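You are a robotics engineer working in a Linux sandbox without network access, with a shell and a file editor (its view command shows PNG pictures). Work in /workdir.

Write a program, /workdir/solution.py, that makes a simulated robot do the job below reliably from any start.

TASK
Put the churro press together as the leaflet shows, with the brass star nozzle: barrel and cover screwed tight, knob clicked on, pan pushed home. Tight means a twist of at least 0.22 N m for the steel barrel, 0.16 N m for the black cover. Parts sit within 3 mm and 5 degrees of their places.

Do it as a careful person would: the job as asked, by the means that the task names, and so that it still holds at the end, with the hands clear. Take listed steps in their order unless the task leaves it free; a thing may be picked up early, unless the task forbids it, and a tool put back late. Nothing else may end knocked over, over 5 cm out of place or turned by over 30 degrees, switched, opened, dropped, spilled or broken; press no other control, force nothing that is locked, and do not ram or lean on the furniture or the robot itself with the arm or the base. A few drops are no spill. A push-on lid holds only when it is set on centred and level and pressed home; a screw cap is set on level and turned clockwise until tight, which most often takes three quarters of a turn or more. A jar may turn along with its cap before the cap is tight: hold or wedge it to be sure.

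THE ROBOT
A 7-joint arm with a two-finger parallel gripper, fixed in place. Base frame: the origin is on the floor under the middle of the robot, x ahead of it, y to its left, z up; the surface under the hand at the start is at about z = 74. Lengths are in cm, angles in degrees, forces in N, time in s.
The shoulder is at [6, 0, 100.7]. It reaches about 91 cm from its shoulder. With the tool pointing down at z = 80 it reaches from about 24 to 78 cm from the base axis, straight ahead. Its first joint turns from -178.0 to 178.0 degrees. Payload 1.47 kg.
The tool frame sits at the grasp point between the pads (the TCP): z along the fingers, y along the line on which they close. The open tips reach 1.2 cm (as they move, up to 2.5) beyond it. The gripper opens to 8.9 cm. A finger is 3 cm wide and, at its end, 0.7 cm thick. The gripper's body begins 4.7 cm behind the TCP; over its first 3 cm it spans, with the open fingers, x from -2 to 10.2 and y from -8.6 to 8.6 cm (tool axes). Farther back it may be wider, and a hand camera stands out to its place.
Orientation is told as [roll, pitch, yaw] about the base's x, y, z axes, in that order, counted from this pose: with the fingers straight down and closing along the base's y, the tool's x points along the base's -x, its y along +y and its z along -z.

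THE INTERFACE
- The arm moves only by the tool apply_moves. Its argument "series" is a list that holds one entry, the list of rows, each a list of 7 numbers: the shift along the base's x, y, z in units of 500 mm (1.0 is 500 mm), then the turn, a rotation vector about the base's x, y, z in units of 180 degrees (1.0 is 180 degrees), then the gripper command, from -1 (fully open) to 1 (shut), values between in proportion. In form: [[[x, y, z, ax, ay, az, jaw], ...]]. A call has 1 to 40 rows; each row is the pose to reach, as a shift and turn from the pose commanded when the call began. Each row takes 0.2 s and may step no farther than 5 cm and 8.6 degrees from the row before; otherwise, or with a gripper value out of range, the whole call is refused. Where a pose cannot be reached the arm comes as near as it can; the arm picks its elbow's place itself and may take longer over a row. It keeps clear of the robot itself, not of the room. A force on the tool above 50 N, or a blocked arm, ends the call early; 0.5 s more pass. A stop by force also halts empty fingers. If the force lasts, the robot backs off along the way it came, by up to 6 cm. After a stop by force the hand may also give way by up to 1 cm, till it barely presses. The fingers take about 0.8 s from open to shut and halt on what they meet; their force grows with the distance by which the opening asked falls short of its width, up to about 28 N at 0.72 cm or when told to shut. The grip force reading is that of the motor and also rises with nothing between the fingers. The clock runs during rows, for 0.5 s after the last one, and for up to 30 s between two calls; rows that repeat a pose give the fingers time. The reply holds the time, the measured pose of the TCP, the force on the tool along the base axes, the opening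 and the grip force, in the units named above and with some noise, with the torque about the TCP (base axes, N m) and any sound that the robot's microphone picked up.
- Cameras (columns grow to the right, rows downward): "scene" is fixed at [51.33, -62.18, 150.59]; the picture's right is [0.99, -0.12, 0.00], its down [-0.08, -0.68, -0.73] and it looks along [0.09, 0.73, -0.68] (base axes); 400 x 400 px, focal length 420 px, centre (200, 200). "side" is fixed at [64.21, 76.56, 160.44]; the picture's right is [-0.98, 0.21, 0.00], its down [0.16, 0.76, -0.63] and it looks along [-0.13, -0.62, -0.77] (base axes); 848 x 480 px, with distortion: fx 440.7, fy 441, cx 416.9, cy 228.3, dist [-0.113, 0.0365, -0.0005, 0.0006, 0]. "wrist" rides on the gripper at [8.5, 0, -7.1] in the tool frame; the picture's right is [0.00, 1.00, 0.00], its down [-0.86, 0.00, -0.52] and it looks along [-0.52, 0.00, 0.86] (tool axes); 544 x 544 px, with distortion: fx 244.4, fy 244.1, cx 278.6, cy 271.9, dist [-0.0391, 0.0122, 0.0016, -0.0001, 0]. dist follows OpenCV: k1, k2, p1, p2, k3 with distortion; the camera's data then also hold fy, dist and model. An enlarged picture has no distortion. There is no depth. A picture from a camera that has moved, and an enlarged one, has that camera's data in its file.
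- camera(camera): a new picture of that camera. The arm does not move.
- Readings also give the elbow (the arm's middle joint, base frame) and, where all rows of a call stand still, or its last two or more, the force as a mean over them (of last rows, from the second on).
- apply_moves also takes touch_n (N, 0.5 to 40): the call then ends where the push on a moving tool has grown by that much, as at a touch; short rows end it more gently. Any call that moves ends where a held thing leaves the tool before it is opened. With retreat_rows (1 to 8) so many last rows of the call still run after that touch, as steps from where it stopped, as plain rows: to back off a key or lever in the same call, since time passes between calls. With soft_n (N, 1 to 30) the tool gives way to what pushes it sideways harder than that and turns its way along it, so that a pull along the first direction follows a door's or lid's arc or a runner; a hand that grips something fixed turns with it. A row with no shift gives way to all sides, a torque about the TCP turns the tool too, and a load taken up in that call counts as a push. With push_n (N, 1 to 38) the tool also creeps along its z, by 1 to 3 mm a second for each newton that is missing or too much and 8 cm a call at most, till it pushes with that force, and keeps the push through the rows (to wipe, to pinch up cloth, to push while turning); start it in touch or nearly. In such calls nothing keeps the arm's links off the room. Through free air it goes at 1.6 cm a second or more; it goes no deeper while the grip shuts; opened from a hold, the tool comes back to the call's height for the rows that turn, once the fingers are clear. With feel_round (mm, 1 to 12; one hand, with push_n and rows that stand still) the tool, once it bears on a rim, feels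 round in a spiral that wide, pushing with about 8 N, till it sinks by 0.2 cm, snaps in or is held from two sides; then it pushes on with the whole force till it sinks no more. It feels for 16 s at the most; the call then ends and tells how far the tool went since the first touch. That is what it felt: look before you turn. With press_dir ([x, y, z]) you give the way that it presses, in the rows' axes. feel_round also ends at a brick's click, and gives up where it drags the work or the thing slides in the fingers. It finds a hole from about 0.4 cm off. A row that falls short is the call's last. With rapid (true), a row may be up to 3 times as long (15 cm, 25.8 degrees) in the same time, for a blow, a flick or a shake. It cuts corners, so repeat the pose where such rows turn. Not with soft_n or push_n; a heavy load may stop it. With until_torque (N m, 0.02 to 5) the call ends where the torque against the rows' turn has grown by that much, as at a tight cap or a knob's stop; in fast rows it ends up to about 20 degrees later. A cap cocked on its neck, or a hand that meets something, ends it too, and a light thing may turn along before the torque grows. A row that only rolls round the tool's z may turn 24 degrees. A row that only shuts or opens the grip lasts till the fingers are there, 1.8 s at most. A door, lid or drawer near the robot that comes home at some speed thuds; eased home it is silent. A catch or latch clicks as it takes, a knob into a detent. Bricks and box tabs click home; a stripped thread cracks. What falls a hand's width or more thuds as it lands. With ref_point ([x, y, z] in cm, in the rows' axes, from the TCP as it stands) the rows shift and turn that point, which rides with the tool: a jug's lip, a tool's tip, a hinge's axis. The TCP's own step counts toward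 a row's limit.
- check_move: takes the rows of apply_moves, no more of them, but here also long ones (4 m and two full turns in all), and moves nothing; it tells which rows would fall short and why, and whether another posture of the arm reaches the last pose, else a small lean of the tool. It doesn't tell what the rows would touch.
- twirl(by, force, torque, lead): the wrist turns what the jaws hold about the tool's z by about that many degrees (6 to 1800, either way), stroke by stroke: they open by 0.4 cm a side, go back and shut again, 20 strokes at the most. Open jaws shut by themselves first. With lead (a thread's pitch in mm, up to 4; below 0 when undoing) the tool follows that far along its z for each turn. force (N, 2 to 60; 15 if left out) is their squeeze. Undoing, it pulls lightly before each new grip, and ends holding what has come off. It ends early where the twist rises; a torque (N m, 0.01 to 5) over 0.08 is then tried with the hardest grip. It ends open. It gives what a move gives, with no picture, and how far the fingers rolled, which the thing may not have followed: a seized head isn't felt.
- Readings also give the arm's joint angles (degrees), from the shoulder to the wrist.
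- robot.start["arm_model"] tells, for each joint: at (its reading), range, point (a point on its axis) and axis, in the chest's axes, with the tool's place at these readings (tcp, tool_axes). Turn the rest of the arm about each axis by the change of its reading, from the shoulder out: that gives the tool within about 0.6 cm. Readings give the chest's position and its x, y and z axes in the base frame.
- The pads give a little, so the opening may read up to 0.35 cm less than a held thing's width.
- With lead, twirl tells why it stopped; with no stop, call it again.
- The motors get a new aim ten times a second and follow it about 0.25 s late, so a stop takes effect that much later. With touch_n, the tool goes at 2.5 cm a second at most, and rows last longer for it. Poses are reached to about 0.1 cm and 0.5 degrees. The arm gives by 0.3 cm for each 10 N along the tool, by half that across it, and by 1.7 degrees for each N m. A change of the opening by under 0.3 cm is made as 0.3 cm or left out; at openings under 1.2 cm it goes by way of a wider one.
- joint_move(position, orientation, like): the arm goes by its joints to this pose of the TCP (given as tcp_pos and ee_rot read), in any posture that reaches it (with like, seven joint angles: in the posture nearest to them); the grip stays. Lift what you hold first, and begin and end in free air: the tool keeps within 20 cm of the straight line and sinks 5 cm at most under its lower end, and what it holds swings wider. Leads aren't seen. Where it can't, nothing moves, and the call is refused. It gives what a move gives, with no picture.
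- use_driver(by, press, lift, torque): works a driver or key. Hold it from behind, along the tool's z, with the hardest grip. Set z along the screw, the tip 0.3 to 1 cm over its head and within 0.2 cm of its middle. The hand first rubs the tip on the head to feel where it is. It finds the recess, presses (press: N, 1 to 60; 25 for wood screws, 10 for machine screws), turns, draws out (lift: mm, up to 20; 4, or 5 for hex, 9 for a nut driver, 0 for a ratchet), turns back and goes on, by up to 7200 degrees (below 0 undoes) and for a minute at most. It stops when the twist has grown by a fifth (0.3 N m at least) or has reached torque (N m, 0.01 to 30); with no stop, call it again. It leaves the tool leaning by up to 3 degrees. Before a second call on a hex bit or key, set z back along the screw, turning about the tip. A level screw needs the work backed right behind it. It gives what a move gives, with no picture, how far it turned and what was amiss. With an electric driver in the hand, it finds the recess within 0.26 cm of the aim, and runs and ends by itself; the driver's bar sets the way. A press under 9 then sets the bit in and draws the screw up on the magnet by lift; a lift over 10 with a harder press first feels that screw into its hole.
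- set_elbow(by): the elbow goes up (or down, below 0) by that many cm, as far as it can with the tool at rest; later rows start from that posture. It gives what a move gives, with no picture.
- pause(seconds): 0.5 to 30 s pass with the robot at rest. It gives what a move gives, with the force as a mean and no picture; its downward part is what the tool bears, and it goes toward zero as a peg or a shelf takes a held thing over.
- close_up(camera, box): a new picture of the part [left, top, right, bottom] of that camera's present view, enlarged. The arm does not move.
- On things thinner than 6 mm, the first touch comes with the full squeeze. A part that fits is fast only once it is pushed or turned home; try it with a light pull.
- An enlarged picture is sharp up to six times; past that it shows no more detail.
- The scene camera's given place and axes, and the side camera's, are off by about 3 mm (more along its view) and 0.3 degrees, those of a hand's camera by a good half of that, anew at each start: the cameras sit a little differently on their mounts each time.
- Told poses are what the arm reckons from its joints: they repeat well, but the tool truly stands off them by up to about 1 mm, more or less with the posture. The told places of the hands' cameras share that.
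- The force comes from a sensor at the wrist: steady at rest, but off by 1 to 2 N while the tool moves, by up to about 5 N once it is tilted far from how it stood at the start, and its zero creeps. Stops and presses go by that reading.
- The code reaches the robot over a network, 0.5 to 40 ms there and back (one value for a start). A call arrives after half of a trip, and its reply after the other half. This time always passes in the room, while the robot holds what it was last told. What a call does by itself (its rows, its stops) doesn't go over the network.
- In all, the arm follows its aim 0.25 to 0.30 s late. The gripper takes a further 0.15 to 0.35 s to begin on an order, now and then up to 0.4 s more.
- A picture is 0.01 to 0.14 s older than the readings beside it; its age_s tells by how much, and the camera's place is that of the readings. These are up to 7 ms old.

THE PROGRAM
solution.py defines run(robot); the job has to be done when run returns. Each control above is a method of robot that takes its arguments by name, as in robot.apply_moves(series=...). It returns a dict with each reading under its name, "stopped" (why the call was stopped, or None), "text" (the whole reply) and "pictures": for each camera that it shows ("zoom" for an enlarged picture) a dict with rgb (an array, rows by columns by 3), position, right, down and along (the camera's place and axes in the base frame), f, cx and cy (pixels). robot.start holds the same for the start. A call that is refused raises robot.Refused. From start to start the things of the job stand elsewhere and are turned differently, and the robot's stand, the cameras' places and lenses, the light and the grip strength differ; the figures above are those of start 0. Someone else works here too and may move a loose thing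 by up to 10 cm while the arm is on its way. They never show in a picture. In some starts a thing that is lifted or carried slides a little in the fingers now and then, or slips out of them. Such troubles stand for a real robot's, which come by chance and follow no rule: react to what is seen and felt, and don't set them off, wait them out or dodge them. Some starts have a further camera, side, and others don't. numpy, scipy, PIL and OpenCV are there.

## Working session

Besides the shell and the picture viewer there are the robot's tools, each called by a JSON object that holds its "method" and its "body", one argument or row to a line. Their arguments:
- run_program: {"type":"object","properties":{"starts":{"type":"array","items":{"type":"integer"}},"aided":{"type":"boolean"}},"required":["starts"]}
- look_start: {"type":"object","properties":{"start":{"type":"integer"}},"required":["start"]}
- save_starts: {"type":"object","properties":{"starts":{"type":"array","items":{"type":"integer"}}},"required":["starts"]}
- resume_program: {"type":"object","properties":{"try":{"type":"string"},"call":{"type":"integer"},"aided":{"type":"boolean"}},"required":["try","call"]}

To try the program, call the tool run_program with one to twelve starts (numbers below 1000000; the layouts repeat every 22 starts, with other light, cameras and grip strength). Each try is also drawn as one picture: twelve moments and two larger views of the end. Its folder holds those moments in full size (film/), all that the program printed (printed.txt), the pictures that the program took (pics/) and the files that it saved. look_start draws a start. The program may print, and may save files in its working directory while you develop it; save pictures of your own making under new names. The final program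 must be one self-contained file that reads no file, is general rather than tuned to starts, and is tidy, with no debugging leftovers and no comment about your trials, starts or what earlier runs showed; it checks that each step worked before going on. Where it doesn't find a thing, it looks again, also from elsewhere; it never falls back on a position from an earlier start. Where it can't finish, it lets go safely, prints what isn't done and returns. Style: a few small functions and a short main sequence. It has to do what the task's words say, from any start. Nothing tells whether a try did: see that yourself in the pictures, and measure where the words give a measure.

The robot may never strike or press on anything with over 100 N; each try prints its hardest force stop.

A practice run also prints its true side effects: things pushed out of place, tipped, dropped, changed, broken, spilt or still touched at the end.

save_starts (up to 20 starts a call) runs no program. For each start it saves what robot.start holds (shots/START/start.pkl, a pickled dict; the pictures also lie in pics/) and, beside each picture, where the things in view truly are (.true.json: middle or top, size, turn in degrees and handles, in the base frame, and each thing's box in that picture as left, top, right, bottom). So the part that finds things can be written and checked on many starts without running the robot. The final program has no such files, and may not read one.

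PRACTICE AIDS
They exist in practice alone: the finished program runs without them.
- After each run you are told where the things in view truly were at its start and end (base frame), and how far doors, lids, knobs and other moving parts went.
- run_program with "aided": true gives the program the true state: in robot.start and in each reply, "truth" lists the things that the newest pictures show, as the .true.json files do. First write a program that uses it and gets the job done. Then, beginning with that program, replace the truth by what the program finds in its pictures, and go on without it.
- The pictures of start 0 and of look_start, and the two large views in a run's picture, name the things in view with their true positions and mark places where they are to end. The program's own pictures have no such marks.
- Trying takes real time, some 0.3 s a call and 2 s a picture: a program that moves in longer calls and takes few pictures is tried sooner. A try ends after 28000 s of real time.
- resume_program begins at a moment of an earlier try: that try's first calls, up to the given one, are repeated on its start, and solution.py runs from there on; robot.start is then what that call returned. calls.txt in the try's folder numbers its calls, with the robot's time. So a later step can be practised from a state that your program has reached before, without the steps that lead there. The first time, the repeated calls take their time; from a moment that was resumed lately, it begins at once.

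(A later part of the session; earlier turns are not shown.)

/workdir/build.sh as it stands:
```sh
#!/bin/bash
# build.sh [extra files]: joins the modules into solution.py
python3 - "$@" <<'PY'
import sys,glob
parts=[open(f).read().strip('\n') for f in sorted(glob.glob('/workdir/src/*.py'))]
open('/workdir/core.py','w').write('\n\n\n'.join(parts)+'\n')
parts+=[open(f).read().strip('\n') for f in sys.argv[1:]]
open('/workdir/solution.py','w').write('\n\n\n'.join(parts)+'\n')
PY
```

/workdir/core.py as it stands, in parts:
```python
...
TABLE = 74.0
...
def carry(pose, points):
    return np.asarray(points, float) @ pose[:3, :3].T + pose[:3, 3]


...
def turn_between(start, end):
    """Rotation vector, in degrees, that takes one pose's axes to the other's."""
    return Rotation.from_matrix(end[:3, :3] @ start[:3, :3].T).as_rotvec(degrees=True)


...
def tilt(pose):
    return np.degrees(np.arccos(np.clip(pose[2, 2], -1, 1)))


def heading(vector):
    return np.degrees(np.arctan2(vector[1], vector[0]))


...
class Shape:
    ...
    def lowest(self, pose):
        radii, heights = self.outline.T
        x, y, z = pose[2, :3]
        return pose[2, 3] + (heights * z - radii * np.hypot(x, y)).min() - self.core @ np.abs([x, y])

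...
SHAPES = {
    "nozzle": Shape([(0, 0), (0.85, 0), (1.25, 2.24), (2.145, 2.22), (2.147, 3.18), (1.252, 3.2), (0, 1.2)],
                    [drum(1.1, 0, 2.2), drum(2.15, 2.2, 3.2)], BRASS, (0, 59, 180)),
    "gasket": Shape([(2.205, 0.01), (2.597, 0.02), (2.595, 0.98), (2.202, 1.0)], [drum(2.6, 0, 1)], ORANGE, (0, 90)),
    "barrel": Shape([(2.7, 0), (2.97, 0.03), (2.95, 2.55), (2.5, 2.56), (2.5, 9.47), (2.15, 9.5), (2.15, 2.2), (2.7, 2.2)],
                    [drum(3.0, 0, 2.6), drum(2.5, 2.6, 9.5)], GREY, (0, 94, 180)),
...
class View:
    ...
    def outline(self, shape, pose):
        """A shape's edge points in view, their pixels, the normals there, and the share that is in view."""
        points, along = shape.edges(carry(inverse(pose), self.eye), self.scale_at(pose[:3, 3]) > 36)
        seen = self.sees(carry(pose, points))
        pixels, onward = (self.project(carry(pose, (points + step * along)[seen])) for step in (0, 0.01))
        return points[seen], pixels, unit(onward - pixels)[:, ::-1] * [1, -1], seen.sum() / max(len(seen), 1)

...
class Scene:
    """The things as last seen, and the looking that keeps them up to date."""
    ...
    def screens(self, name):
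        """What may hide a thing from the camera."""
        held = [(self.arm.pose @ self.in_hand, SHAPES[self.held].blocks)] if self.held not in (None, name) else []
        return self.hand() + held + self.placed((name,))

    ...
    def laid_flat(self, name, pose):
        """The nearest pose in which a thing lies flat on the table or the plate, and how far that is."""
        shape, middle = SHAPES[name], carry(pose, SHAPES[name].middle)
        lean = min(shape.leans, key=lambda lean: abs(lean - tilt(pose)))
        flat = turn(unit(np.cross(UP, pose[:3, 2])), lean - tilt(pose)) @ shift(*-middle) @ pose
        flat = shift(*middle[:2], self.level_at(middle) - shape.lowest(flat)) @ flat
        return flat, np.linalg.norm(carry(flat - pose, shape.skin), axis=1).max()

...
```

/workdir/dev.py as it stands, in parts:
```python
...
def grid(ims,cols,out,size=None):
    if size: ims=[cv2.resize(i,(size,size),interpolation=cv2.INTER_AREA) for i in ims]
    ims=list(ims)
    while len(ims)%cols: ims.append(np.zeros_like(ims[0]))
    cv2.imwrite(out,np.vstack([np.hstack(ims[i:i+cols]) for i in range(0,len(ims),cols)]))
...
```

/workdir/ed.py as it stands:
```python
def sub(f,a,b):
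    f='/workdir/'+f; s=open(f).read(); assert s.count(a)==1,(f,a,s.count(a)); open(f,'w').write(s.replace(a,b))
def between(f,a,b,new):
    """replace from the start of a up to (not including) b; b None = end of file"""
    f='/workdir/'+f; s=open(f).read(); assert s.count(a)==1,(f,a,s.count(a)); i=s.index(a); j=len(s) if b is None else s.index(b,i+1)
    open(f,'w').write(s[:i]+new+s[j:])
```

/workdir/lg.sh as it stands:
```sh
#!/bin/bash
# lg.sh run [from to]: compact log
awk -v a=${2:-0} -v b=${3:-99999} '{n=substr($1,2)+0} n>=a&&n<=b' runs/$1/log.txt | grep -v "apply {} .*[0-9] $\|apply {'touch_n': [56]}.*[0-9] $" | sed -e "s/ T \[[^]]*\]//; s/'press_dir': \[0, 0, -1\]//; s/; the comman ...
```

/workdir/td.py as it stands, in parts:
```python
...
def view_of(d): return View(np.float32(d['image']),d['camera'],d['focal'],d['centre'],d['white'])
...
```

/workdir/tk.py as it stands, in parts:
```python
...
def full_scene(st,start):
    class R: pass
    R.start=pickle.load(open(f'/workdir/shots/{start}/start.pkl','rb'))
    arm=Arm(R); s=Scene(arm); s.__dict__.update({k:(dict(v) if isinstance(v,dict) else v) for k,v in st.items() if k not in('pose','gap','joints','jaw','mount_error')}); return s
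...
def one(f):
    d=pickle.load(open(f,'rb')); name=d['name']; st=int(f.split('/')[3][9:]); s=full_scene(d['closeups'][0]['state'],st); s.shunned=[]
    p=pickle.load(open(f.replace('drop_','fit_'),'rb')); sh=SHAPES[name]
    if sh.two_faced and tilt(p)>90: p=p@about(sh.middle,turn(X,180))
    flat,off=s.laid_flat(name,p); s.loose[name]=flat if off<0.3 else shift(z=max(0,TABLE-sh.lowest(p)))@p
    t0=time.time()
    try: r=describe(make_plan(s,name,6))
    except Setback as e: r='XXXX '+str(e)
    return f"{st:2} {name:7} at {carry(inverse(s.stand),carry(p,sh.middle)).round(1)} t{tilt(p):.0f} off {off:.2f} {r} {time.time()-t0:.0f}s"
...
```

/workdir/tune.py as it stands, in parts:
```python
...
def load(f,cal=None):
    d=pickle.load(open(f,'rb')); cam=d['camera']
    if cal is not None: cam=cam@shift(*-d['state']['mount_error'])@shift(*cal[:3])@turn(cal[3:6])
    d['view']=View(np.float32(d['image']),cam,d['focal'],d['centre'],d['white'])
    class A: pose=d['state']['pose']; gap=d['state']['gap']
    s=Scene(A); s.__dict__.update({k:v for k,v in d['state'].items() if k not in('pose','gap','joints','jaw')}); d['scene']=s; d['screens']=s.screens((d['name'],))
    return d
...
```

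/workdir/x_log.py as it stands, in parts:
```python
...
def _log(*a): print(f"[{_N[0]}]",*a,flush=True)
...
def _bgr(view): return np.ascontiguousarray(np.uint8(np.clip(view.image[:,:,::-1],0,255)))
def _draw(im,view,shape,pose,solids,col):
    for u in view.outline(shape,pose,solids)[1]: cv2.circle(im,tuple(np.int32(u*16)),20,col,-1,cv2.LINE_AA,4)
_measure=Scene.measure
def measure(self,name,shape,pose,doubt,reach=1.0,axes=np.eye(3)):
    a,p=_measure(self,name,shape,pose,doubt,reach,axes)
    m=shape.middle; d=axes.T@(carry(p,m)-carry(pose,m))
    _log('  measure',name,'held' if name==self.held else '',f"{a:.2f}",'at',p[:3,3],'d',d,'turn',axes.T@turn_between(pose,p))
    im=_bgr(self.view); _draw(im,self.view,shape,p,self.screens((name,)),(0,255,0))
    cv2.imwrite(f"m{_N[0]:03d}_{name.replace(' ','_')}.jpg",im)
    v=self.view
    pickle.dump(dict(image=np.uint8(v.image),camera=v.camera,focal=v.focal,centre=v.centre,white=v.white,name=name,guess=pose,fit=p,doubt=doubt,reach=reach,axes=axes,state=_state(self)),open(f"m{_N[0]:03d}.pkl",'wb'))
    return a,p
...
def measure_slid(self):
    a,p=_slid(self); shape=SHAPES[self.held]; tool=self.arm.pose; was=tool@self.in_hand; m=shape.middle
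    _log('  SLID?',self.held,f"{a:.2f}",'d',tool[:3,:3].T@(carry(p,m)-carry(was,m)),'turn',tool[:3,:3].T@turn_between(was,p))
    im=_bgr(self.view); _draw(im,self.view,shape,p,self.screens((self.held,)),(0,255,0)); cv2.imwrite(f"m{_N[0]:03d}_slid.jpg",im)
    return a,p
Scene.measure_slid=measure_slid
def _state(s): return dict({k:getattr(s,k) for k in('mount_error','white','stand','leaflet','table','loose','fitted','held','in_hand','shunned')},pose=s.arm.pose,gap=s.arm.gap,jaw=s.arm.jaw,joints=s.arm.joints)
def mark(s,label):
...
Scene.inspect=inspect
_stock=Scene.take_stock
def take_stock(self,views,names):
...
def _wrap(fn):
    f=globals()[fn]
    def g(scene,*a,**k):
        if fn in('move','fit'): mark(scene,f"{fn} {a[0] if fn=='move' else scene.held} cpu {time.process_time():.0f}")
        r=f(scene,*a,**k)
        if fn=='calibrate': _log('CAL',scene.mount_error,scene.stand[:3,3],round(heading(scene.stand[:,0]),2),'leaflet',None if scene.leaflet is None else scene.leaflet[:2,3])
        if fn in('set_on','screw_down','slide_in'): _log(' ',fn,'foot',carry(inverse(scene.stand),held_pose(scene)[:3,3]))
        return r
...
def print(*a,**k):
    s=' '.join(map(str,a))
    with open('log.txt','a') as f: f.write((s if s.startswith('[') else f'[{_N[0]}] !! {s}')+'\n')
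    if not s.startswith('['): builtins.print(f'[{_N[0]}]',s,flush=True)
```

```bash
cd /workdir && cat > t1.py <<'EOF'
from tk import *
for f in ['/workdir/runs/035_start7/drop_plunger.pkl','/workdir/runs/035_start2/drop_pan.pkl','/workdir/runs/035_start2/drop_knob.pkl']:
    d=pickle.load(open(f,'rb')); name=d['name']; st=int(f.split('/')[3][9:]); s=full_scene(d['closeups'][0]['state'],st)
    p=pickle.load(open(f.replace('drop_','fit_'),'rb')); sh=SHAPES[name]
    print(name,carry(p,sh.middle),p[:3,2],p[:3,0],'stand',s.stand[:3,3],{n:carry(q,SHAPES[n].middle).round(0) for n,q in s.loose.items()})
    print('leaflet',s.leaflet[:3,3],heading(s.leaflet[:,1])-90, 'table',s.table[:,0].round(0).tolist())
ims=[]
for f in ['/workdir/runs/035_start7/drop_plunger.pkl','/workdir/runs/035_start2/drop_pan.pkl','/workdir/runs/035_start2/drop_knob.pkl']:
    d=pickle.load(open(f,'rb'))
    ims+=[bgr(view_of(d['closeups'][0]['over'])),bgr(view_of(d['closeups'][1]))]
grid(ims[::2]+ims[1::2],3,'v/a.png',480)
EOF
python3 t1.py
```

```text
plunger [ 66.473 -36.218  75.165] [-0.971  0.181 -0.153] [ 0.148 -0.044 -0.988] stand [66.072 -0.012 74.   ] {'cover': array([ 66., -39.,  75.]), 'knob': array([ 53., -21.,  75.]), 'pan': array([ 55., -34.,  75.]), 'nozzle': array([58., 39., 76.]), 'gasket': array([47., 25., 74.]), 'disc': array([ 69., -25.,  75.]), 'barrel': array([74., 24., 77.]), 'nozzle block': array([58., 22., 75.])}
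leaflet [84. -2. 74.] 0.0 table [[111.0, 47.0], [111.0, 58.0], [111.0, 59.0], [84.0, 65.0], [83.0, 65.0], [81.0, 65.0], [78.0, 65.0], [48.0, 65.0], [23.0, 65.0], [22.0, 65.0], [21.0, 64.0], [21.0, 63.0], [21.0, -12.0], [21.0, -55.0], [21.0, -55.0], [44.0, -64.0], [48.0, -64.0], [72.0, -64.0], [78.0, -64.0], [80.0, -64.0], [82.0, -64.0], [98.0, -36.0], [110.0, 20.0], [111.0, 28.0], [111.0, 39.0], [111.0, 44.0]]
pan [54.451 18.294 76.523] [ 0.602  0.348 -0.719] [-0.493  0.87   0.008] stand [66.118  0.046 74.   ] {'disc': array([ 53., -17.,  75.]), 'knob': array([49.,  3., 75.]), 'nozzle': array([80., 28., 76.]), 'gasket': array([82., 10., 74.]), 'cover': array([ 41., -18.,  75.]), 'barrel': array([68., 15., 77.]), 'nozzle block': array([58., 22., 75.]), 'plunger': array([ 74., -21.,  75.])}
leaflet [ 89.049 -11.572  74.   ] -1.0 table [[112.0, 26.0], [112.0, 58.0], [111.0, 59.0], [83.0, 66.0], [83.0, 66.0], [80.0, 66.0], [48.0, 66.0], [47.0, 66.0], [23.0, 65.0], [23.0, 65.0], [22.0, 65.0], [21.0, 65.0], [21.0, 64.0], [21.0, 63.0], [21.0, 14.0], [21.0, -12.0], [21.0, -55.0], [46.0, -66.0], [48.0, -66.0], [73.0, -66.0], [79.0, -66.0], [81.0, -66.0], [82.0, -66.0], [95.0, -34.0], [112.0, 12.0], [112.0, 21.0]]
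knob [61.869 -2.121 75.669] [-0.601  0.799  0.022] [-0.016  0.015 -1.   ] stand [66.118  0.046 74.   ] {'pan': array([49., 17., 75.]), 'nozzle block': array([58., 22., 75.]), 'plunger': array([ 74., -21.,  75.]), 'gasket': array([53., -2., 75.]), 'barrel': array([45.,  2., 77.]), 'disc': array([56.,  6., 75.]), 'nozzle': array([54., 12., 76.]), 'cover': array([53., -7., 75.])}
leaflet [ 89.049 -11.572  74.   ] -1.0 table [[112.0, 26.0], [112.0, 58.0], [111.0, 59.0], [83.0, 66.0], [83.0, 66.0], [80.0, 66.0], [48.0, 66.0], [47.0, 66.0], [23.0, 65.0], [23.0, 65.0], [22.0, 65.0], [21.0, 65.0], [21.0, 64.0], [21.0, 63.0], [21.0, 14.0], [21.0, -12.0], [21.0, -55.0], [46.0, -66.0], [48.0, -66.0], [73.0, -66.0], [79.0, -66.0], [81.0, -66.0], [82.0, -66.0], [95.0, -34.0], [112.0, 12.0], [112.0, 21.0]]
```

View /workdir/v/a.png

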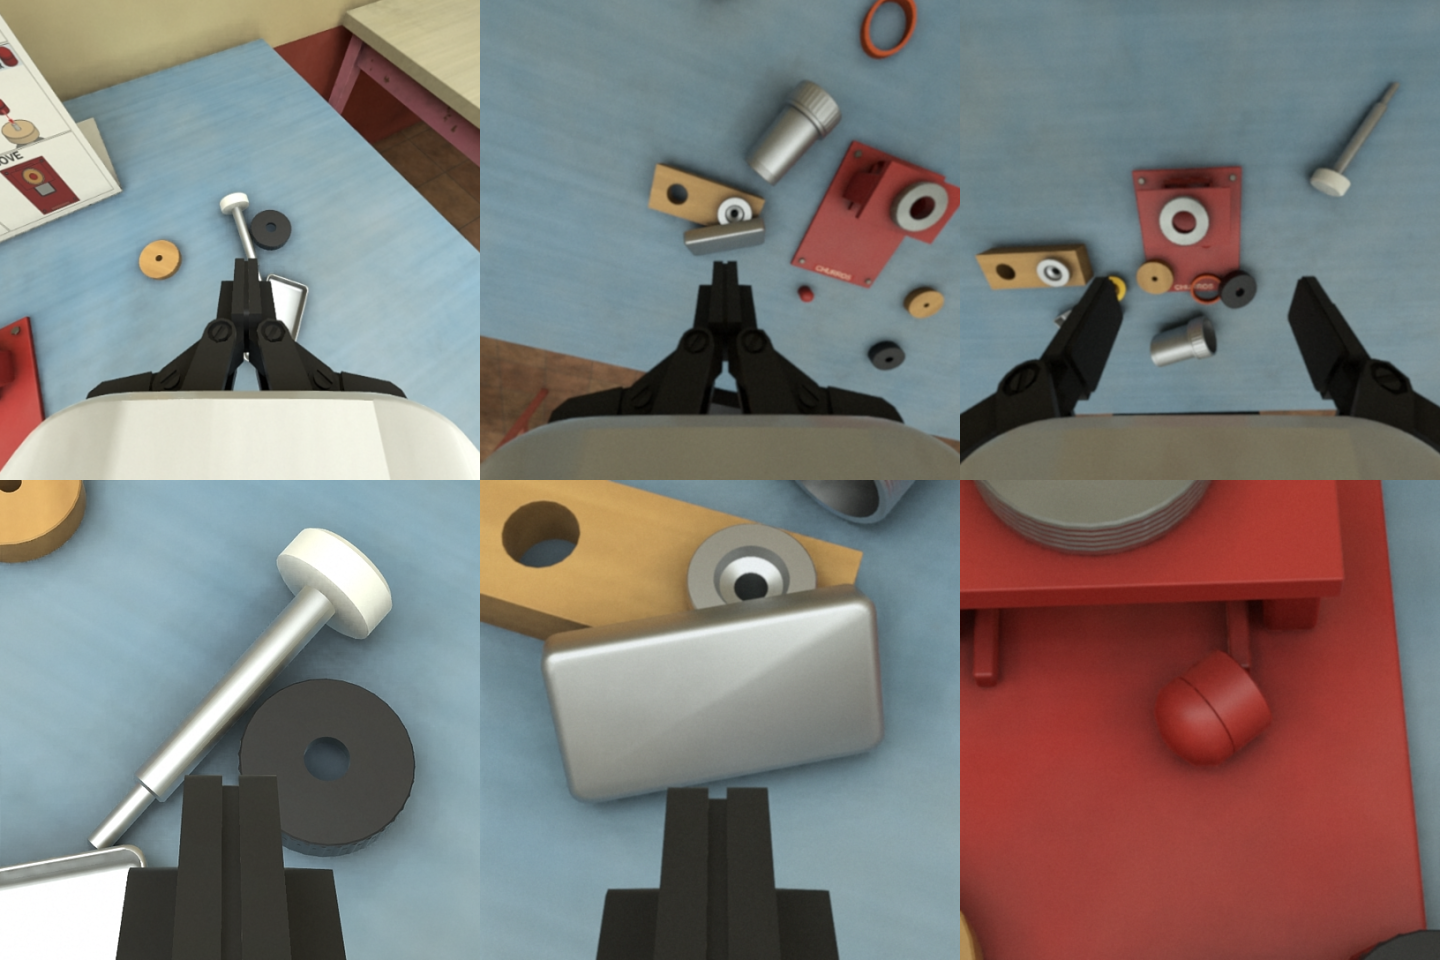

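```bash
cd /workdir && python3 - <<'EOF'
from ed import *
sub('x_log.py','''def _draw(im,view,shape,pose,solids,col):
    for u in view.outline(shape,pose,solids)[1]''','''def _draw(im,view,shape,pose,solids,col):
    for u in view.outline(shape,pose)[1]''')
s=open('x_log.py').read()
s=s.replace("self.screens((name,))","None").replace("self.screens((self.held,))","None")
s=s.replace("'held','in_hand','shunned')","'held','in_hand','shunned','handled')")
s=s.replace("_log('CAL',scene.mount_error,","_log('CAL',scene.mount_error[:3,3],turn_between(np.eye(4),scene.mount_error),")
s=s.replace("_stock=Scene.take_stock",'''_recognise=recognise; _S=[None]
def recognise(views,shape,spot):
    a,p=_recognise(views,shape,spot); name=[n for n in SHAPES if SHAPES[n] is shape][0]; s=_S[0]
    _log('  STUDY',name,f"{a:.2f}",'spot',spot,'mid',carry(p,shape.middle),f"tilt {tilt(p):.0f} low {shape.lowest(p)-TABLE:.2f} off {s.laid_flat(name,p)[1]:.2f} views {len(views)}")
    ims=[]
    for v in views:
        im=_bgr(v); _draw(im,v,shape,p,None,(0,255,0)); ims.append(cv2.resize(im,(500,500)))
    cv2.imwrite(f"r{_N[0]:03d}_{name}.jpg",np.hstack(ims))
    pickle.dump(dict(name=name,spot=spot,fit=p,state=_state(s),views=[dict(image=np.uint8(v.image),camera=v.camera,focal=v.focal,centre=v.centre,white=v.white,screens=v.screens and v.screens.__dict__) for v in views]),open(f"r{_N[0]:03d}.pkl",'wb'))
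    return a,p
_search=Scene.search
def search(self,view,name,anywhere=False):
    g=_search(self,view,name,anywhere)
    if name in self.handled: _log('  search',name,anywhere,[(round(float(a),2),*map(float,carry(p,SHAPES[name].middle)[:2].round(0))) for a,p in g])
    return g
Scene.search=search
_stock=Scene.take_stock''')
s=s.replace("    def g(scene,*a,**k):\n","    def g(scene,*a,**k):\n        _S[0]=scene\n")
open('x_log.py','w').write(s)
EOF
./build.sh x_log.py && python3 -c "import solution"
```

```text
(no output)
```

{"method": "run_program", "body": {
  "starts": [14,16,17,18,20,21]
}}

```text
start 14: the program ran to its end; ended at 995 s after 519 calls; force stops 0; side effects: none; picture: runs/036_start14/film.png
truly, at the start (base frame, cm): brass star nozzle middle [83.7, 32.0, 75.6], turned -26.0 degrees; orange gasket middle [78.8, 7.0, 74.5], turned -43.0 degrees; white plunger middle [63.0, -5.9, 80.5], turned 143.0 degrees; wooden palm disc middle [75.4, -5.0, 74.7], turned 34.0 degrees; steel drip pan middle [70.4, -19.4, 74.9], turned 60.0 degrees; steel barrel middle [38.3, 15.6, 76.8], turned 19.0 degrees; black cover middle [55.3, -23.1, 74.8], turned -94.0 degrees; red knob middle [49.1, 1.7, 75.1], turned 9.0 degrees; plain steel nozzle middle [58.0, 28.2, 76.0], turned -90.0 degrees; nozzle block middle [58.0, 32.0, 75.3], turned -90.0 degrees
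truly, at the end (base frame, cm): brass star nozzle middle [66.0, 10.0, 80.8], turned -62.0 degrees; orange gasket middle [66.0, 10.1, 81.9], turned -86.0 degrees; white plunger middle [66.0, 10.0, 88.9], turned 160.0 degrees; wooden palm disc middle [66.1, 10.0, 93.6], turned 49.0 degrees; steel drip pan middle [64.0, 10.0, 75.5], turned -90.0 degrees; steel barrel middle [66.0, 10.0, 85.1], turned 36.0 degrees; black cover middle [66.0, 10.0, 89.6], turned -42.0 degrees; red knob middle [66.0, 10.0, 95.5], turned 24.0 degrees; plain steel nozzle middle [58.0, 28.2, 76.0], turned -90.0 degrees; nozzle block middle [58.0, 32.0, 75.3], turned -90.0 degrees
[171] Setback: the arm was stopped on its way: the held thing left the tool; the commanded pose is now the measured one.
[196] Setback: the arm was stopped on its way: the held thing left the tool; the commanded pose is now the measured one.
[262] Setback: the arm was stopped on its way: the held thing left the tool; the commanded pose is now the measured one.
[519] The churro press is put together.

start 16: the program ran to its end; ended at 1114 s after 545 calls; force stops 0; side effects: none; picture: runs/036_start16/film.png
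truly, at the start (base frame, cm): brass star nozzle middle [56.1, 44.9, 75.6], turned -13.0 degrees; orange gasket middle [72.9, 24.6, 74.5], turned -45.0 degrees; white plunger middle [66.7, -4.7, 80.5], turned 97.0 degrees; wooden palm disc middle [79.3, -2.5, 74.7], turned 91.0 degrees; steel drip pan middle [74.6, -18.8, 74.9], turned -68.0 degrees; steel barrel middle [69.0, 35.0, 76.8], turned 168.0 degrees; black cover middle [52.2, 0.1, 74.8], turned -173.0 degrees; red knob middle [76.2, 6.5, 75.1], turned -143.0 degrees; plain steel nozzle middle [58.0, 28.2, 76.0], turned -90.0 degrees; nozzle block middle [58.0, 32.0, 75.3], turned -90.0 degrees
truly, at the end (base frame, cm): brass star nozzle middle [66.0, 9.9, 80.8], turned -47.0 degrees; orange gasket middle [66.1, 10.0, 81.9], turned -91.0 degrees; white plunger middle [66.0, 10.0, 88.9], turned 83.0 degrees; wooden palm disc middle [66.0, 10.0, 93.6], turned 110.0 degrees; steel drip pan middle [64.0, 10.0, 75.5], turned 90.0 degrees; steel barrel middle [66.0, 10.0, 85.1], turned 15.0 degrees; black cover middle [66.0, 10.0, 89.6], turned 130.0 degrees; red knob middle [66.0, 10.0, 95.5], turned -141.0 degrees; plain steel nozzle middle [58.0, 28.2, 76.0], turned -90.0 degrees; nozzle block middle [58.0, 32.0, 75.3], turned -90.0 degrees
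[140] Setback: the barrel is not where it was.
[174] Setback: the arm was stopped on its way: the held thing left the tool; the commanded pose is now the measured one.
[283] Setback: the plunger has slipped.
[481] Setback: the pan does not go between the rails.
[545] The churro press is put together.

start 17: the program ran to its end; ended at 1196 s after 545 calls; force stops 0; side effects: none; picture: runs/036_start17/film.png
truly, at the start (base frame, cm): brass star nozzle middle [69.8, 27.0, 75.6], turned -98.0 degrees; orange gasket middle [64.7, -11.8, 74.5], turned 163.0 degrees; white plunger middle [78.8, 15.6, 80.5], turned 121.0 degrees; wooden palm disc middle [51.6, -7.2, 74.7], turned -78.0 degrees; steel drip pan middle [66.4, -35.9, 74.9], turned 160.0 degrees; steel barrel middle [65.3, 42.0, 76.8], turned -177.0 degrees; black cover middle [76.2, -12.3, 74.8], turned 89.0 degrees; red knob middle [76.2, 9.2, 75.1], turned -175.0 degrees; plain steel nozzle middle [58.0, 23.2, 76.0], turned -90.0 degrees; nozzle block middle [58.0, 27.0, 75.3], turned -90.0 degrees
truly, at the end (base frame, cm): 
[40] Setback: the arm was stopped on its way: the held thing left the tool; the commanded pose is now the measured one.
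[166] Setback: the arm was stopped on its way: the held thing left the tool; the commanded pose is now the measured one.
[323] Setback: the arm was stopped on its way: the held thing left the tool; the commanded pose is now the measured one.
[417] Setback: the arm was stopped on its way: the held thing left the tool; the commanded pose is now the measured one.
[434] Setback: no way to take the pan.
[449] Setback: no way to take the pan.
[464] Setback: no way to take the pan.
[479] Setback: no way to take the pan.
[494] Setback: no way to take the pan.
[509] Setback: no way to take the pan.
[524] Setback: no way to take the pan.
[539] Setback: no way to take the pan.
[545] Not done: pan.

start 18: the program ran to its end; ended at 686 s after 332 calls; force stops 0; side effects: none; picture: runs/036_start18/film.png
truly, at the start (base frame, cm): brass star nozzle middle [55.2, 47.2, 75.6], turned 29.0 degrees; orange gasket middle [48.5, 26.0, 74.5], turned 117.0 degrees; white plunger middle [65.5, -3.2, 80.5], turned -177.0 degrees; wooden palm disc middle [60.7, -13.9, 74.7], turned 80.0 degrees; steel drip pan middle [68.6, -25.1, 74.9], turned 13.0 degrees; steel barrel middle [67.3, 25.5, 76.8], turned -70.0 degrees; black cover middle [75.1, -3.2, 74.8], turned 4.0 degrees; red knob middle [60.1, -21.3, 75.1], turned 106.0 degrees; plain steel nozzle middle [58.0, 28.2, 76.0], turned -90.0 degrees
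truly, at the end (base frame, cm): brass star nozzle middle [66.0, 10.0, 80.8], turned 10.0 degrees; orange gasket middle [66.0, 10.0, 81.9], turned 98.0 degrees; white plunger middle [66.0, 10.0, 88.9], turned -163.0 degrees; wooden palm disc middle [66.0, 10.0, 93.6], turned 124.0 degrees; steel drip pan middle [64.0, 10.0, 75.5], turned 90.0 degrees; steel barrel middle [66.0, 10.0, 85.1], turned -172.0 degrees; black cover middle [66.0, 10.0, 89.6], turned -3.0 degrees; red knob middle [66.0, 10.0, 95.5], turned 135.0 degrees; plain steel nozzle middle [58.0, 28.2, 76.0], turned -90.0 degrees; nozzle block middle [58.0, 32.0, 75.3], turned -90.0 degrees
[181] Setback: the cover is not where it was.
[332] The churro press is put together.

start 20: the program ran to its end; ended at 1271 s after 555 calls; force stops 0; side effects: none; picture: runs/036_start20/film.png
truly, at the start (base frame, cm): brass star nozzle middle [65.1, 9.1, 76.2], turned -67.0 degrees; orange gasket middle [83.8, 9.9, 74.5], turned -9.0 degrees; white plunger middle [50.3, 2.6, 80.5], turned -107.0 degrees; wooden palm disc middle [54.6, -12.5, 74.7], turned 133.0 degrees; steel drip pan middle [59.8, -32.2, 74.9], turned -105.0 degrees; steel barrel middle [47.4, 21.7, 76.8], turned -131.0 degrees; black cover middle [76.7, -6.4, 74.8], turned 141.0 degrees; red knob middle [79.1, -17.9, 75.1], turned 127.0 degrees
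truly, at the end (base frame, cm): brass star nozzle middle [71.0, 10.0, 80.8], turned -58.0 degrees; orange gasket middle [55.5, 5.4, 74.8], turned -145.0 degrees; white plunger middle [71.0, 10.0, 88.9], turned -91.0 degrees; wooden palm disc middle [71.0, 10.0, 93.6], turned 163.0 degrees; steel drip pan middle [69.0, 10.0, 75.5], turned 90.0 degrees; steel barrel middle [71.0, 10.0, 85.1], turned 166.0 degrees; black cover middle [71.0, 10.0, 89.6], turned 160.0 degrees; red knob middle [71.0, 10.0, 95.5], turned 156.0 degrees; plain steel nozzle middle [63.0, 28.2, 76.0], turned -90.0 degrees; nozzle block middle [63.0, 32.0, 75.3], turned -90.0 degrees
[219] Setback: the barrel does not go on.
[303] Setback: the barrel does not go on.
[484] Setback: the arm was stopped on its way: the held thing left the tool; the commanded pose is now the measured one.
[510] Setback: the arm was stopped on its way: the held thing left the tool; the commanded pose is now the measured one.
[555] The churro press is put together.

start 21: the program ran to its end; ended at 749 s after 336 calls; force stops 0; side effects: none; picture: runs/036_start21/film.png
truly, at the start (base frame, cm): brass star nozzle middle [64.5, 37.9, 75.6], turned -21.0 degrees; orange gasket middle [57.6, -16.8, 74.5], turned 142.0 degrees; white plunger middle [70.7, -25.2, 80.5], turned -157.0 degrees; wooden palm disc middle [77.6, -3.6, 74.7], turned -6.0 degrees; steel drip pan middle [76.0, -13.6, 74.9], turned -1.0 degrees; steel barrel middle [67.1, 27.0, 76.8], turned 110.0 degrees; black cover middle [48.6, -21.6, 74.8], turned -105.0 degrees; red knob middle [63.6, -39.7, 75.1], turned 142.0 degrees
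truly, at the end (base frame, cm): brass star nozzle middle [66.0, 0.0, 80.8], turned -48.0 degrees; orange gasket middle [66.0, 0.0, 81.9], turned 160.0 degrees; white plunger middle [66.0, 0.0, 88.9], turned -141.0 degrees; wooden palm disc middle [66.0, 0.0, 93.6], turned 54.0 degrees; steel drip pan middle [64.0, 0.0, 75.5], turned 90.0 degrees; steel barrel middle [66.0, 0.0, 85.1], turned 173.0 degrees; black cover middle [66.0, 0.0, 89.6], turned -66.0 degrees; red knob middle [66.0, 0.0, 95.5], turned 172.0 degrees; plain steel nozzle middle [58.0, 18.2, 76.0], turned -90.0 degrees; nozzle block middle [58.0, 22.0, 75.3], turned -90.0 degrees
[336] The churro press is put together.
```

```bash
cd /workdir && ./lg.sh 036_start20 0 345 | cut -c1-165
```

```text
[8] STOCK {'nozzle': None, 'gasket': (84.4, 9.4, 0, 0.67), 'barrel': (47.7, 21.4, 94, 0.56), 'plunger': (50.4, 2.3, 0, 0.65), 'cover': (76.8, -6.8, 0, 0.8), 'disc': 
[11] STOCK {'nozzle': None}
[13] STOCK {'nozzle': None}
[17] STOCK {'nozzle': None}
[20] STOCK {'nozzle': None}
[22] STOCK {'nozzle': None}
[25] STOCK {'nozzle': None}
[28] measure stand 1.00 at [70.94 9.86 81.49] d [-0.31 0.23 0.1 ] 
[30] measure stand 1.00 at [71.2 9.73 81.49] d [-0.05 0.11 0.1 ] 
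[32] measure stand 1.00 at [71.44 10.04 81.51] d [0.19 0.41 0.12] turn [ 0. -0. -0.]
[35] measure stand 1.00 at [71.4 9.79 81.34] d [ 0.15 0.17 -0.05] 
[40] measure stand 1.00 at [71.17 9.67 81.35] d [-0.08 0.04 -0.04] 
[40] CAL [-0.23 -0.01 0.11] [ 0.03 -0.13 -0.01] [71.17 9.99 74. ] -0.11 leaflet [92.12 3.89]
[40] == move nozzle cpu 28 t 74.3
[47] STOCK {'nozzle': None}
[57] STUDY nozzle 0.53 spot [65.29 9.11 76.2 ] mid [65.24 9.14 76.09] tilt 1 low 0.47 off 0.17 views 3
[57] PLAN nozzle cost 2.1 final True from [65.24 9.14 74.6 ] tilt 0 pick[lean 0 cam 0] put[lean 0 cam 15] goal [71.17 9.99 79.19] tcp [ 0. -0. 4.74] open 5.9
[61] measure nozzle 0.85 at [65.2 9.15 74.6 ] d [-0.04 0.01 -0. ] 
[66] apply {'touch_n': 15} [65.21 9.16 82.34] F [ 0.1 -0.1 -1.2] gap 4.24 28.0 
[66] == fit nozzle cpu 39 t 116.3
[69] measure nozzle held 0.84 at [67.31 8.87 83.34] d [-0.05 0.06 0.04] turn [-0.3 0.36 0. ]
[70] measure stand 1.00 at [71.17 9.98 81.39] d [-0. -0. -0.] 
[74] apply {'touch_n': 4} [71.26 10.07 83.99] F [-0.7 -0.1 -0.1] gap 4.24 27.5 TOUCH
[74] set_on foot [ 0.02 -0. 5.17]
[77] measure nozzle 0.86 at [71.23 10.01 79.2 ] d [0.05 0.01 0.01] turn [ 0.23 -0.67 -0.01]
[77] == move gasket cpu 40 t 129.7
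[83] inspect gasket 0.79 mid [84. 9.88 74.49] tilt 0 moved [-0.39 0.51 -0. ] was 0
[83] PLAN gasket cost 5.7 final True from [83.93 9.8 74.71] tilt 16 pick[lean 16 cam -45] put[lean 0 cam -0] goal [71.17 9.99 82.05] tcp [ 0. -2.1 3.01] open 1.8
[89] measure gasket 0.93 at [83.96 9.88 73.99] d [-0.04 0.01 -0. ] 
[94] apply {'touch_n': 15} [81.97 7.85 80.08] F [-0.4 -0.6 -0.4] gap 1.0 27.9 
[94] == fit gasket cpu 41 t 150.2
[99] measure gasket held 0.48 at [67.19 9.96 84.38] d [ 0.01 -0. 0.02] turn [-0.8 -0.16 -0. ]
[100] SLID? gasket 0.57 d [-0.6 -0.3 1.79] turn [ 0.05 -7.66 -0.01]
[102] measure nozzle 0.95 at [71.22 10.02 79.19] d [ 0.06 0.04 -0. ] 
[106] apply {'touch_n': 4} [71.37 7.6 86.47] F [-0.2 -1.5 3.4] gap 0.96 27.5 
[106] set_on foot [0.16 0.02 7.65]
[111] apply {'touch_n': 3} [71.2 10. 84.82] F [-0.1 -0.2 0.1] gap 3.76 0.0 
[112] apply {'push_n': 10, } [71.28 10.06 84.82] F [-3.6 -0.4 9.3] gap 3.8 1.4 
[115] measure gasket 0.66 at [71.53 9.78 81.2 ] d [ 0.38 -0.21 -0.19] turn [-0.16 1.21 -0.03]
[117] measure gasket 0.60 at [71.12 9.98 81.28] d [-0.04 -0.01 -0.11] turn [0.17 1.21 0.02]
[117] == move barrel cpu 43 t 182.6
[121] inspect barrel 0.31 mid [47.56 21.63 76.82] tilt 94 moved [-0.14 0.27 -0. ] was 94
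[121] PLAN barrel cost 13.7 final False from [50.68 25.2 77.15] tilt 94 pick[lean 34 cam -131] put[lean 60 cam 31] goal [46. 28. 74.] tcp [-0.69 0. 7.7 ] open 6.6
[126] measure barrel 0.78 at [50.65 25.27 77.15] d [-0.03 0.07 0. ] 
[131] apply {'touch_n': 15} [45.58 19.4 80.25] F [-0.3 -0.9 -3. ] gap 4.96 27.6 
[134] POSTURE [ 14.62 4.17 13.17 154.34 30.76 -8.01 103.8 ] [ 11.5 4.4 18. 153.4 39.1 -8.1 96.5]
[139] measure barrel held 0.81 at [46.12 27.94 78.07] d [0.07 0.09 0.02] turn [0.17 0.08 0.07]
[140] apply {'touch_n': 4} [45.27 27.67 82.45] F [ 0.3 -0.8 -3.4] gap 4.96 27.9 
[141] apply {'touch_n': 3} [45.34 27.71 81.64] F [ 0.6 -0.7 -1.4] gap 4.96 28.3 TOUCH
[143] == move barrel cpu 53 t 231.0
[146] POSTURE [ 43.31 -8.63 -4.94 156.93 0.32 -9.67 5.1 ] [ 45. -8.6 -3.9 156.7 11.3 -9.7 -3.5]
[160] STUDY barrel 0.43 spot [46. 28. 78.75] mid [46.11 28.04 78.6 ] tilt 0 low -0.16 off 0.16 views 3
[160] PLAN barrel cost 0.8 final True from [46.11 28.04 74. ] tilt 0 pick[lean 0 cam 30] put[lean 0 cam 15] goal [71.17 9.99 80.9 ] tcp [ 0. -0. 8.09] open 6.6
[163] measure barrel 0.81 at [46.11 28.04 74. ] d [-0. 0. 0.] 
[168] apply {'touch_n': 15} [46.14 27.99 85.14] F [-0.1 -0.1 -2.4] gap 5.0 27.7 
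[168] == fit barrel cpu 61 t 269.6
[172] measure barrel held 0.84 at [65.12 8.32 84.4 ] d [ 0.03 0.08 -0.03] turn [ 0.15 -0.13 0. ]
[173] measure gasket 0.68 at [71.08 10.08 81.39] d [-0.09 0.09 0. ] turn [ 0. 0. -0.01]
[176] apply {'touch_n': 6} [70.99 10.16 91.26] F [ 0.2 -0.3 -2.1] gap 5.0 27.5 TOUCH
[177] apply {'touch_n': 4} [71.01 10.16 91.26] F [ 0.8 -0.2 -1.6] gap 5.0 28.2 TOUCH
[178] apply {'push_n': 6, , 'feel_round': 3} [70.89 10.04 91.09] F [-0.5 -2.1 4.3] gap 5.0 27.7 went: [-0.16, -0.14, -0.16]
[179] apply {'push_n': 6, , 'feel_round': 3} [70.92 8.85 90.37] F [ 0.7 -0.7 -0.7] gap 5.0 28.2 went: [0.05, -1.19, -0.69] | SANK
[180] measure barrel held 0.82 at [71.13 9.04 82.38] d [-0.03 0.01 -0.13] turn [-0.63 0.41 0. ]
[181] apply {'touch_n': 15} [71.02 8.79 91.37] F [ 0. -0.2 -2.4] gap 5.0 27.9 
[183] measure barrel held 0.85 at [65.24 8.46 84.43] d [ 0.04 -0.01 0.01] turn [ 0.08 0.88 -0. ]
[184] measure gasket 0.56 at [71.17 9.98 81.39] d [ 0. -0. -0.] turn [ 0. -0. 0.03]
[186] apply {'touch_n': 6} [71.24 10.04 91.24] F [ 0.2 -0.2 -1.1] gap 5.0 28.1 TOUCH
[187] apply {'touch_n': 6} [71.27 10.03 91.23] F [ 0.6 -0.3 -1.4] gap 5.0 27.7 TOUCH
[188] apply {'touch_n': 4} [71.28 10.01 91.23] F [ 0.8 -0.5 -1.4] gap 5.0 27.7 TOUCH
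[189] apply {'push_n': 6, , 'feel_round': 3} [71.8 9.27 90.65] F [ 1. -0.5 -0.9] gap 5.0 27.2 went: [0.49, -0.76, -0.53] | SANK
[190] apply {'push_n': 6, , 'feel_round': 3} [71.97 9.47 90.48] F [-1.3 -2.4 4.7] gap 5.0 27.7 went: [0.19, 0.2, -0.18]
[191] measure barrel held 0.66 at [71.6 9.21 82.52] d [-0.2 0.02 -0.03] turn [ 0.32 -1.44 0. ]
[192] SLID? barrel 0.66 d [-0.2 0. -0.02] turn [ 0.47 -1.44 0. ]
[193] apply {'touch_n': 15} [71.99 9.86 91.22] F [ 0.3 -0.1 -2.6] gap 4.96 27.2 
[195] measure barrel held 0.63 at [65.39 8.46 84.47] d [ 0.37 0. -0.02] turn [ 0.1 -0.21 0. ]
[196] SLID? barrel 0.67 d [ 0.36 -0. 0.01] turn [-0.09 1.06 0. ]
[197] measure gasket 0.69 at [71.14 9.94 81.39] d [-0.03 -0.05 0. ] turn [ 0. 0. -0.06]
[199] apply {'touch_n': 6} [70.88 9.94 91.03] F [ 0.6 -0.1 -1.6] gap 4.96 27.1 TOUCH
[201] apply {'touch_n': 4} [70.93 9.96 91.02] F [ 0.6 -0.2 -1.4] gap 4.96 27.2 TOUCH
[202] apply {'push_n': 6, , 'feel_round': 3} [70.75 9.92 90.9 ] F [ 2.2 -0.8 3.3] gap 4.92 26.3 went: [-0.13, -0.07, -0.11]
[203] apply {'push_n': 6, , 'feel_round': 3} [70.63 9.44 90.65] F [1.7 1.3 0.9] gap 4.84 23.5 went: [-0.12, -0.49, -0.26]
[204] measure barrel held 0.59 at [70.84 9.42 82.61] d [-0.04 0.02 0.09] turn [0.08 1.31 0. ]
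[205] SLID? barrel 0.59 d [-0.04 0.04 -0.09] turn [-0.04 0.15 -0. ]
[206] apply {'touch_n': 15} [70.59 9.37 91.44] F [-0.1 -0.1 -2.9] gap 4.84 23.2 
[208] measure barrel held 0.68 at [65.1 8.32 84.3 ] d [-0.1 -0.04 0.15] turn [-0.72 1.26 0. ]
[209] SLID? barrel 0.64 d [-0.05 -0.05 0.08] turn [-0.87 1.07 0. ]
[210] measure gasket 0.67 at [71.08 9.92 81.39] d [-0.08 -0.07 -0. ] turn [ 0. -0. 0.03]
[214] apply {'touch_n': 4} [71.16 9.93 91. ] F [ 0.3 -0.2 -1.4] gap 4.84 23.7 TOUCH
[215] apply {'push_n': 6, , 'feel_round': 3} [70.88 9.57 90.34] F [ 1.3 -1.2 3.4] gap 4.84 23.5 went: [-0.28, -0.34, -0.63]
[216] apply {'push_n': 6, , 'feel_round': 3} [71.12 9.71 90.37] F [-1.1 -1.7 4. ] gap 4.84 23.5 went: [0.24, 0.14, 0.01]
[217] measure barrel held 0.65 at [70.75 9.45 82.33] d [-0.2 -0.02 -0.13] turn [-0.56 -0.88 0. ]
[218] SLID? barrel 0.65 d [-0.17 -0.01 -0.17] turn [-0.32 -1.49 0. ]
[219] apply {'touch_n': 15} [71.11 9.9 91.24] F [ 0.3 0.2 -2.3] gap 4.84 23.8 
[219] !! Setback: the barrel does not go on.
[220] pause {'seconds': 1.5} [71.12 9.89 91.24] F [ 0.2 0.3 -2.4] gap 4.84 23.5 
[221] measure barrel held 0.80 at [70.78 9.67 83.49] d [ 0.13 0.04 -0.29] turn [ 0.66 -1.34 -0. ]
[222] apply {'touch_n': 15} [71.13 9.84 92.23] F [ 0.1 -0.1 -2.5] gap 4.84 23.5 
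[227] apply {'touch_n': 4} [45.94 28.04 82.5 ] F [ 0.2 0.3 -1.7] gap 4.84 23.3 
[228] apply {'touch_n': 3} [45.92 28.03 82.5 ] F [-0.1 0. -2.1] gap 4.84 23.8 TOUCH
[231] pause {'seconds': 1.5} [45.97 27.97 88.23] F [ 0. -0.1 0. ] gap 6.6 0.0 
[231] == move barrel cpu 67 t 471.8
[243] STUDY barrel 0.42 spot [46. 28. 78.75] mid [45.99 28.02 78.54] tilt 0 low -0.22 off 0.22 views 3
[243] PLAN barrel cost 0.9 final True from [45.99 28.02 74. ] tilt 0 pick[lean 0 cam 0] put[lean 0 cam -15] goal [71.17 9.99 80.9 ] tcp [ 0. -0. 8.09] open 6.6
[246] measure barrel 0.81 at [45.95 28.02 74. ] d [-0.04 0.01 0. ] 
[251] apply {'touch_n': 15} [45.94 28.03 85.06] F [ 0. 0.1 -2.5] gap 4.84 28.0 
[251] == fit barrel cpu 74 t 505.3
[255] measure barrel held 0.83 at [65.04 11.59 84.42] d [ 0. 0.04 -0.05] turn [-0.08 0.09 0. ]
[256] measure gasket 0.66 at [71.03 9.94 81.39] d [-0.13 -0.05 -0. ] turn [ 0. -0. 0.02]
[258] apply {'touch_n': 6} [71.08 9.96 91.07] F [ 0.3 -0.1 -1.8] gap 4.84 28.0 TOUCH
[260] apply {'touch_n': 4} [71.01 9.93 91.06] F [ 0.1 -0.4 -1.7] gap 4.84 28.0 TOUCH
[261] apply {'push_n': 6, , 'feel_round': 3} [70.72 9.59 90.43] F [-4. -4. 5.3] gap 4.84 27.5 went: [-0.29, -0.33, -0.62]
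[262] apply {'push_n': 6, , 'feel_round': 3} [70.44 9.51 90.36] F [-1.3 -1.2 4. ] gap 4.84 27.2 went: [-0.29, -0.08, -0.06]
[263] measure barrel held 0.67 at [70.45 9.48 82.37] d [ 0.08 -0.03 -0.01] turn [ 0.12 -0.4 0. ]
[264] SLID? barrel 0.62 d [ 0.01 -0.03 0.57] turn [-0.78 0.96 0. ]
[265] apply {'touch_n': 15} [70.44 9.59 91.06] F [ 0.1 0.2 -2.4] gap 4.84 28.0 
[267] measure barrel held 0.63 at [65.18 11.61 84.42] d [0.06 0.01 0.01] turn [0.16 0.75 0. ]
[268] SLID? barrel 0.61 d [-0.01 -0.01 -0.1 ] turn [-1.16 7.36 -0.05]
[269] measure gasket 0.59 at [70.99 9.92 81.39] d [-0.18 -0.07 -0. ] 
[271] apply {'touch_n': 6} [70.81 10.07 90.96] F [-0.4 0. -1.6] gap 4.84 28.3 TOUCH
[273] apply {'touch_n': 4} [70.87 10.02 90.91] F [-0.3 -0.2 -1.5] gap 4.84 28.2 TOUCH
[274] apply {'push_n': 6, , 'feel_round': 3} [70.61 9.08 90.33] F [-0.4 0.4 -1.3] gap 4.84 27.9 went: [-0.28, -0.96, -0.58] | SANK
[275] apply {'push_n': 6, , 'feel_round': 3} [70.75 9.13 90.25] F [-4.1 -0.1 3.8] gap 4.84 27.9 went: [0.14, 0.08, -0.08]
[276] measure barrel held 0.76 at [70.61 9.21 82.28] d [-0.17 -0.02 -0.03] turn [ 0.2 0.19 -0. ]
[277] apply {'touch_n': 15} [70.89 9.17 91.13] F [-0.1 -0.1 -2.5] gap 4.84 27.9 
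[279] measure barrel held 0.67 at [65.1 11.65 84.45] d [ 0.03 -0. -0.02] turn [-0.07 -0.03 0. ]
[280] SLID? barrel 0.83 d [ 0.04 0. -0.12] turn [-0.09 1.19 0. ]
[281] measure gasket 0.59 at [71.08 10.06 81.39] d [-0.09 0.07 0. ] turn [ 0. 0. -0.]
[284] apply {'touch_n': 6} [71.14 10.01 91.02] F [-0.3 -0.3 -1.2] gap 4.84 27.7 TOUCH
[285] apply {'touch_n': 4} [71.13 10. 91.02] F [-0.2 -0.2 -1.3] gap 4.84 28.5 TOUCH
[286] apply {'push_n': 6, , 'feel_round': 3} [71.12 9.23 90.49] F [ 0. 0.5 -1.7] gap 4.84 27.5 went: [-0.09, -0.81, -0.51] | SANK
[287] apply {'push_n': 6, , 'feel_round': 3} [71.03 9.29 90.33] F [-1.1 -0.6 4.3] gap 4.84 28.4 went: [-0.1, 0.06, -0.15]
[288] measure barrel held 0.65 at [70.55 9.16 82.63] d [-0.16 0.01 -0.13] turn [-1. -0.63 0.01]
[289] SLID? barrel 0.65 d [-0.17 -0. -0.13] turn [-1.06 -0.78 0.01]
[290] apply {'touch_n': 15} [71.08 9.38 91.05] F [-0.2 0.2 -2.6] gap 4.84 28.3 
[292] measure barrel held 0.60 at [65.03 11.58 84.47] d [-0.01 0.01 -0.01] turn [-0.16 -0.32 0. ]
[293] SLID? barrel 0.64 d [-0.04 0. 0.15] turn [ 0.15 -2.29 0. ]
[294] measure gasket 0.72 at [71.14 10.01 81.39] d [-0.02 0.02 0. ] 
[297] apply {'touch_n': 6} [71.32 9.87 90.94] F [-0.6 -0.1 -1.5] gap 4.84 28.2 TOUCH
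[298] apply {'touch_n': 4} [71.32 9.85 90.93] F [-0.3 -0.2 -1.5] gap 4.84 28.2 TOUCH
[299] apply {'push_n': 6, , 'feel_round': 3} [71.28 9.23 90.37] F [-0.8 -0.2 4. ] gap 4.84 27.7 went: [-0.07, -0.62, -0.54]
[300] apply {'push_n': 6, , 'feel_round': 3} [71.36 9.3 89.96] F [-1.1 0.8 1.1] gap 4.84 28.2 went: [0.08, 0.07, -0.4]
[301] measure barrel held 0.69 at [71.16 9.43 82.36] d [-0.03 -0.03 -0.1 ] turn [ 0.97 0.18 -0. ]
[302] SLID? barrel 0.68 d [-0.03 -0.03 0.05] turn [ 0.79 -2.25 0. ]
[303] apply {'touch_n': 15} [71.4 9.16 90.84] F [-0.1 0.4 -2.7] gap 4.84 27.2 
[303] !! Setback: the barrel does not go on.
[304] pause {'seconds': 1.5} [71.4 9.17 90.83] F [-0.2 0.3 -2.8] gap 4.84 27.8 
[305] measure barrel held 0.61 at [71.19 9.32 83.23] d [-0.01 0. 0. ] turn [-0.03 -0.18 0. ]
[306] SLID? barrel 0.65 d [-0.05 -0.01 0.15] turn [ 0.17 -2. -0. ]
[307] apply {'touch_n': 15} [71.41 9.17 91.88] F [-0.1 0.2 -2.5] gap 4.84 27.8 
[311] apply {'touch_n': 4} [46.19 27.98 82.39] F [ 0.1 0.1 -2.4] gap 4.84 27.6 
[312] apply {'touch_n': 3} [46.17 27.95 81.73] F [ 0. 0.3 -2.3] gap 4.84 28.7 TOUCH
[315] pause {'seconds': 1.5} [46.3 28.02 87.6 ] F [ 0. 0.2 -0.2] gap 6.6 0.0 
[315] == move barrel cpu 82 t 699.0
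[327] STUDY barrel 0.43 spot [46. 28. 78.75] mid [45.88 27.95 78.58] tilt 0 low -0.18 off 0.18 views 3
[327] PLAN barrel cost 1.0 final True from [45.88 27.95 74. ] tilt 0 pick[lean 0 cam 75] put[lean 0 cam 45] goal [71.17 9.99 80.9 ] tcp [ 0. -0. 8.09] open 6.6
[330] measure barrel 0.84 at [45.87 28. 74. ] d [-0.01 0.04 0. ] turn [ 0. -0. -0.01]
[335] apply {'touch_n': 15} [45.89 28.02 85.16] F [-0.3 0.1 -2.6] gap 5.0 28.0 
[335] == fit barrel cpu 90 t 730.8
[340] measure barrel held 0.85 at [66.88 5.47 84.48] d [ 0.07 0.13 -0.05] turn [-0.12 0.11 0. ]
[341] measure gasket 0.66 at [71.15 9.92 81.39] d [-0.02 -0.06 0. ] 
[345] apply {'touch_n': 4} [71.03 10.05 89.12] F [ 0.4 0.7 -2.4] gap 5.0 27.8 TOUCH
```

```bash
cd /workdir && cat > mm.py <<'EOF'
import sys,glob,cv2,numpy as np
r=sys.argv[1]; ims=[]
for n in sys.argv[2:]:
    for f in sorted(glob.glob(f'/workdir/runs/{r}/[mir]{int(n):03d}_*.jpg')):
        im=cv2.imread(f)
        for k in range(round(im.shape[1]/im.shape[0])):
            t=cv2.resize(im[:,k*im.shape[0]:(k+1)*im.shape[0]],(420,420),interpolation=cv2.INTER_AREA); cv2.putText(t,n,(5,25),0,0.8,(0,255,255),2); ims.append(t)
c=3 if len(ims)>4 or len(ims)==3 else min(2,len(ims))
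while len(ims)%c: ims.append(ims[0]*0)
cv2.imwrite('/workdir/v/a.png',np.vstack([np.hstack(ims[i:i+c]) for i in range(0,len(ims),c)]))
EOF
python3 mm.py 036_start20 89 99 100 102 115 117
```

```text
(no output)
```

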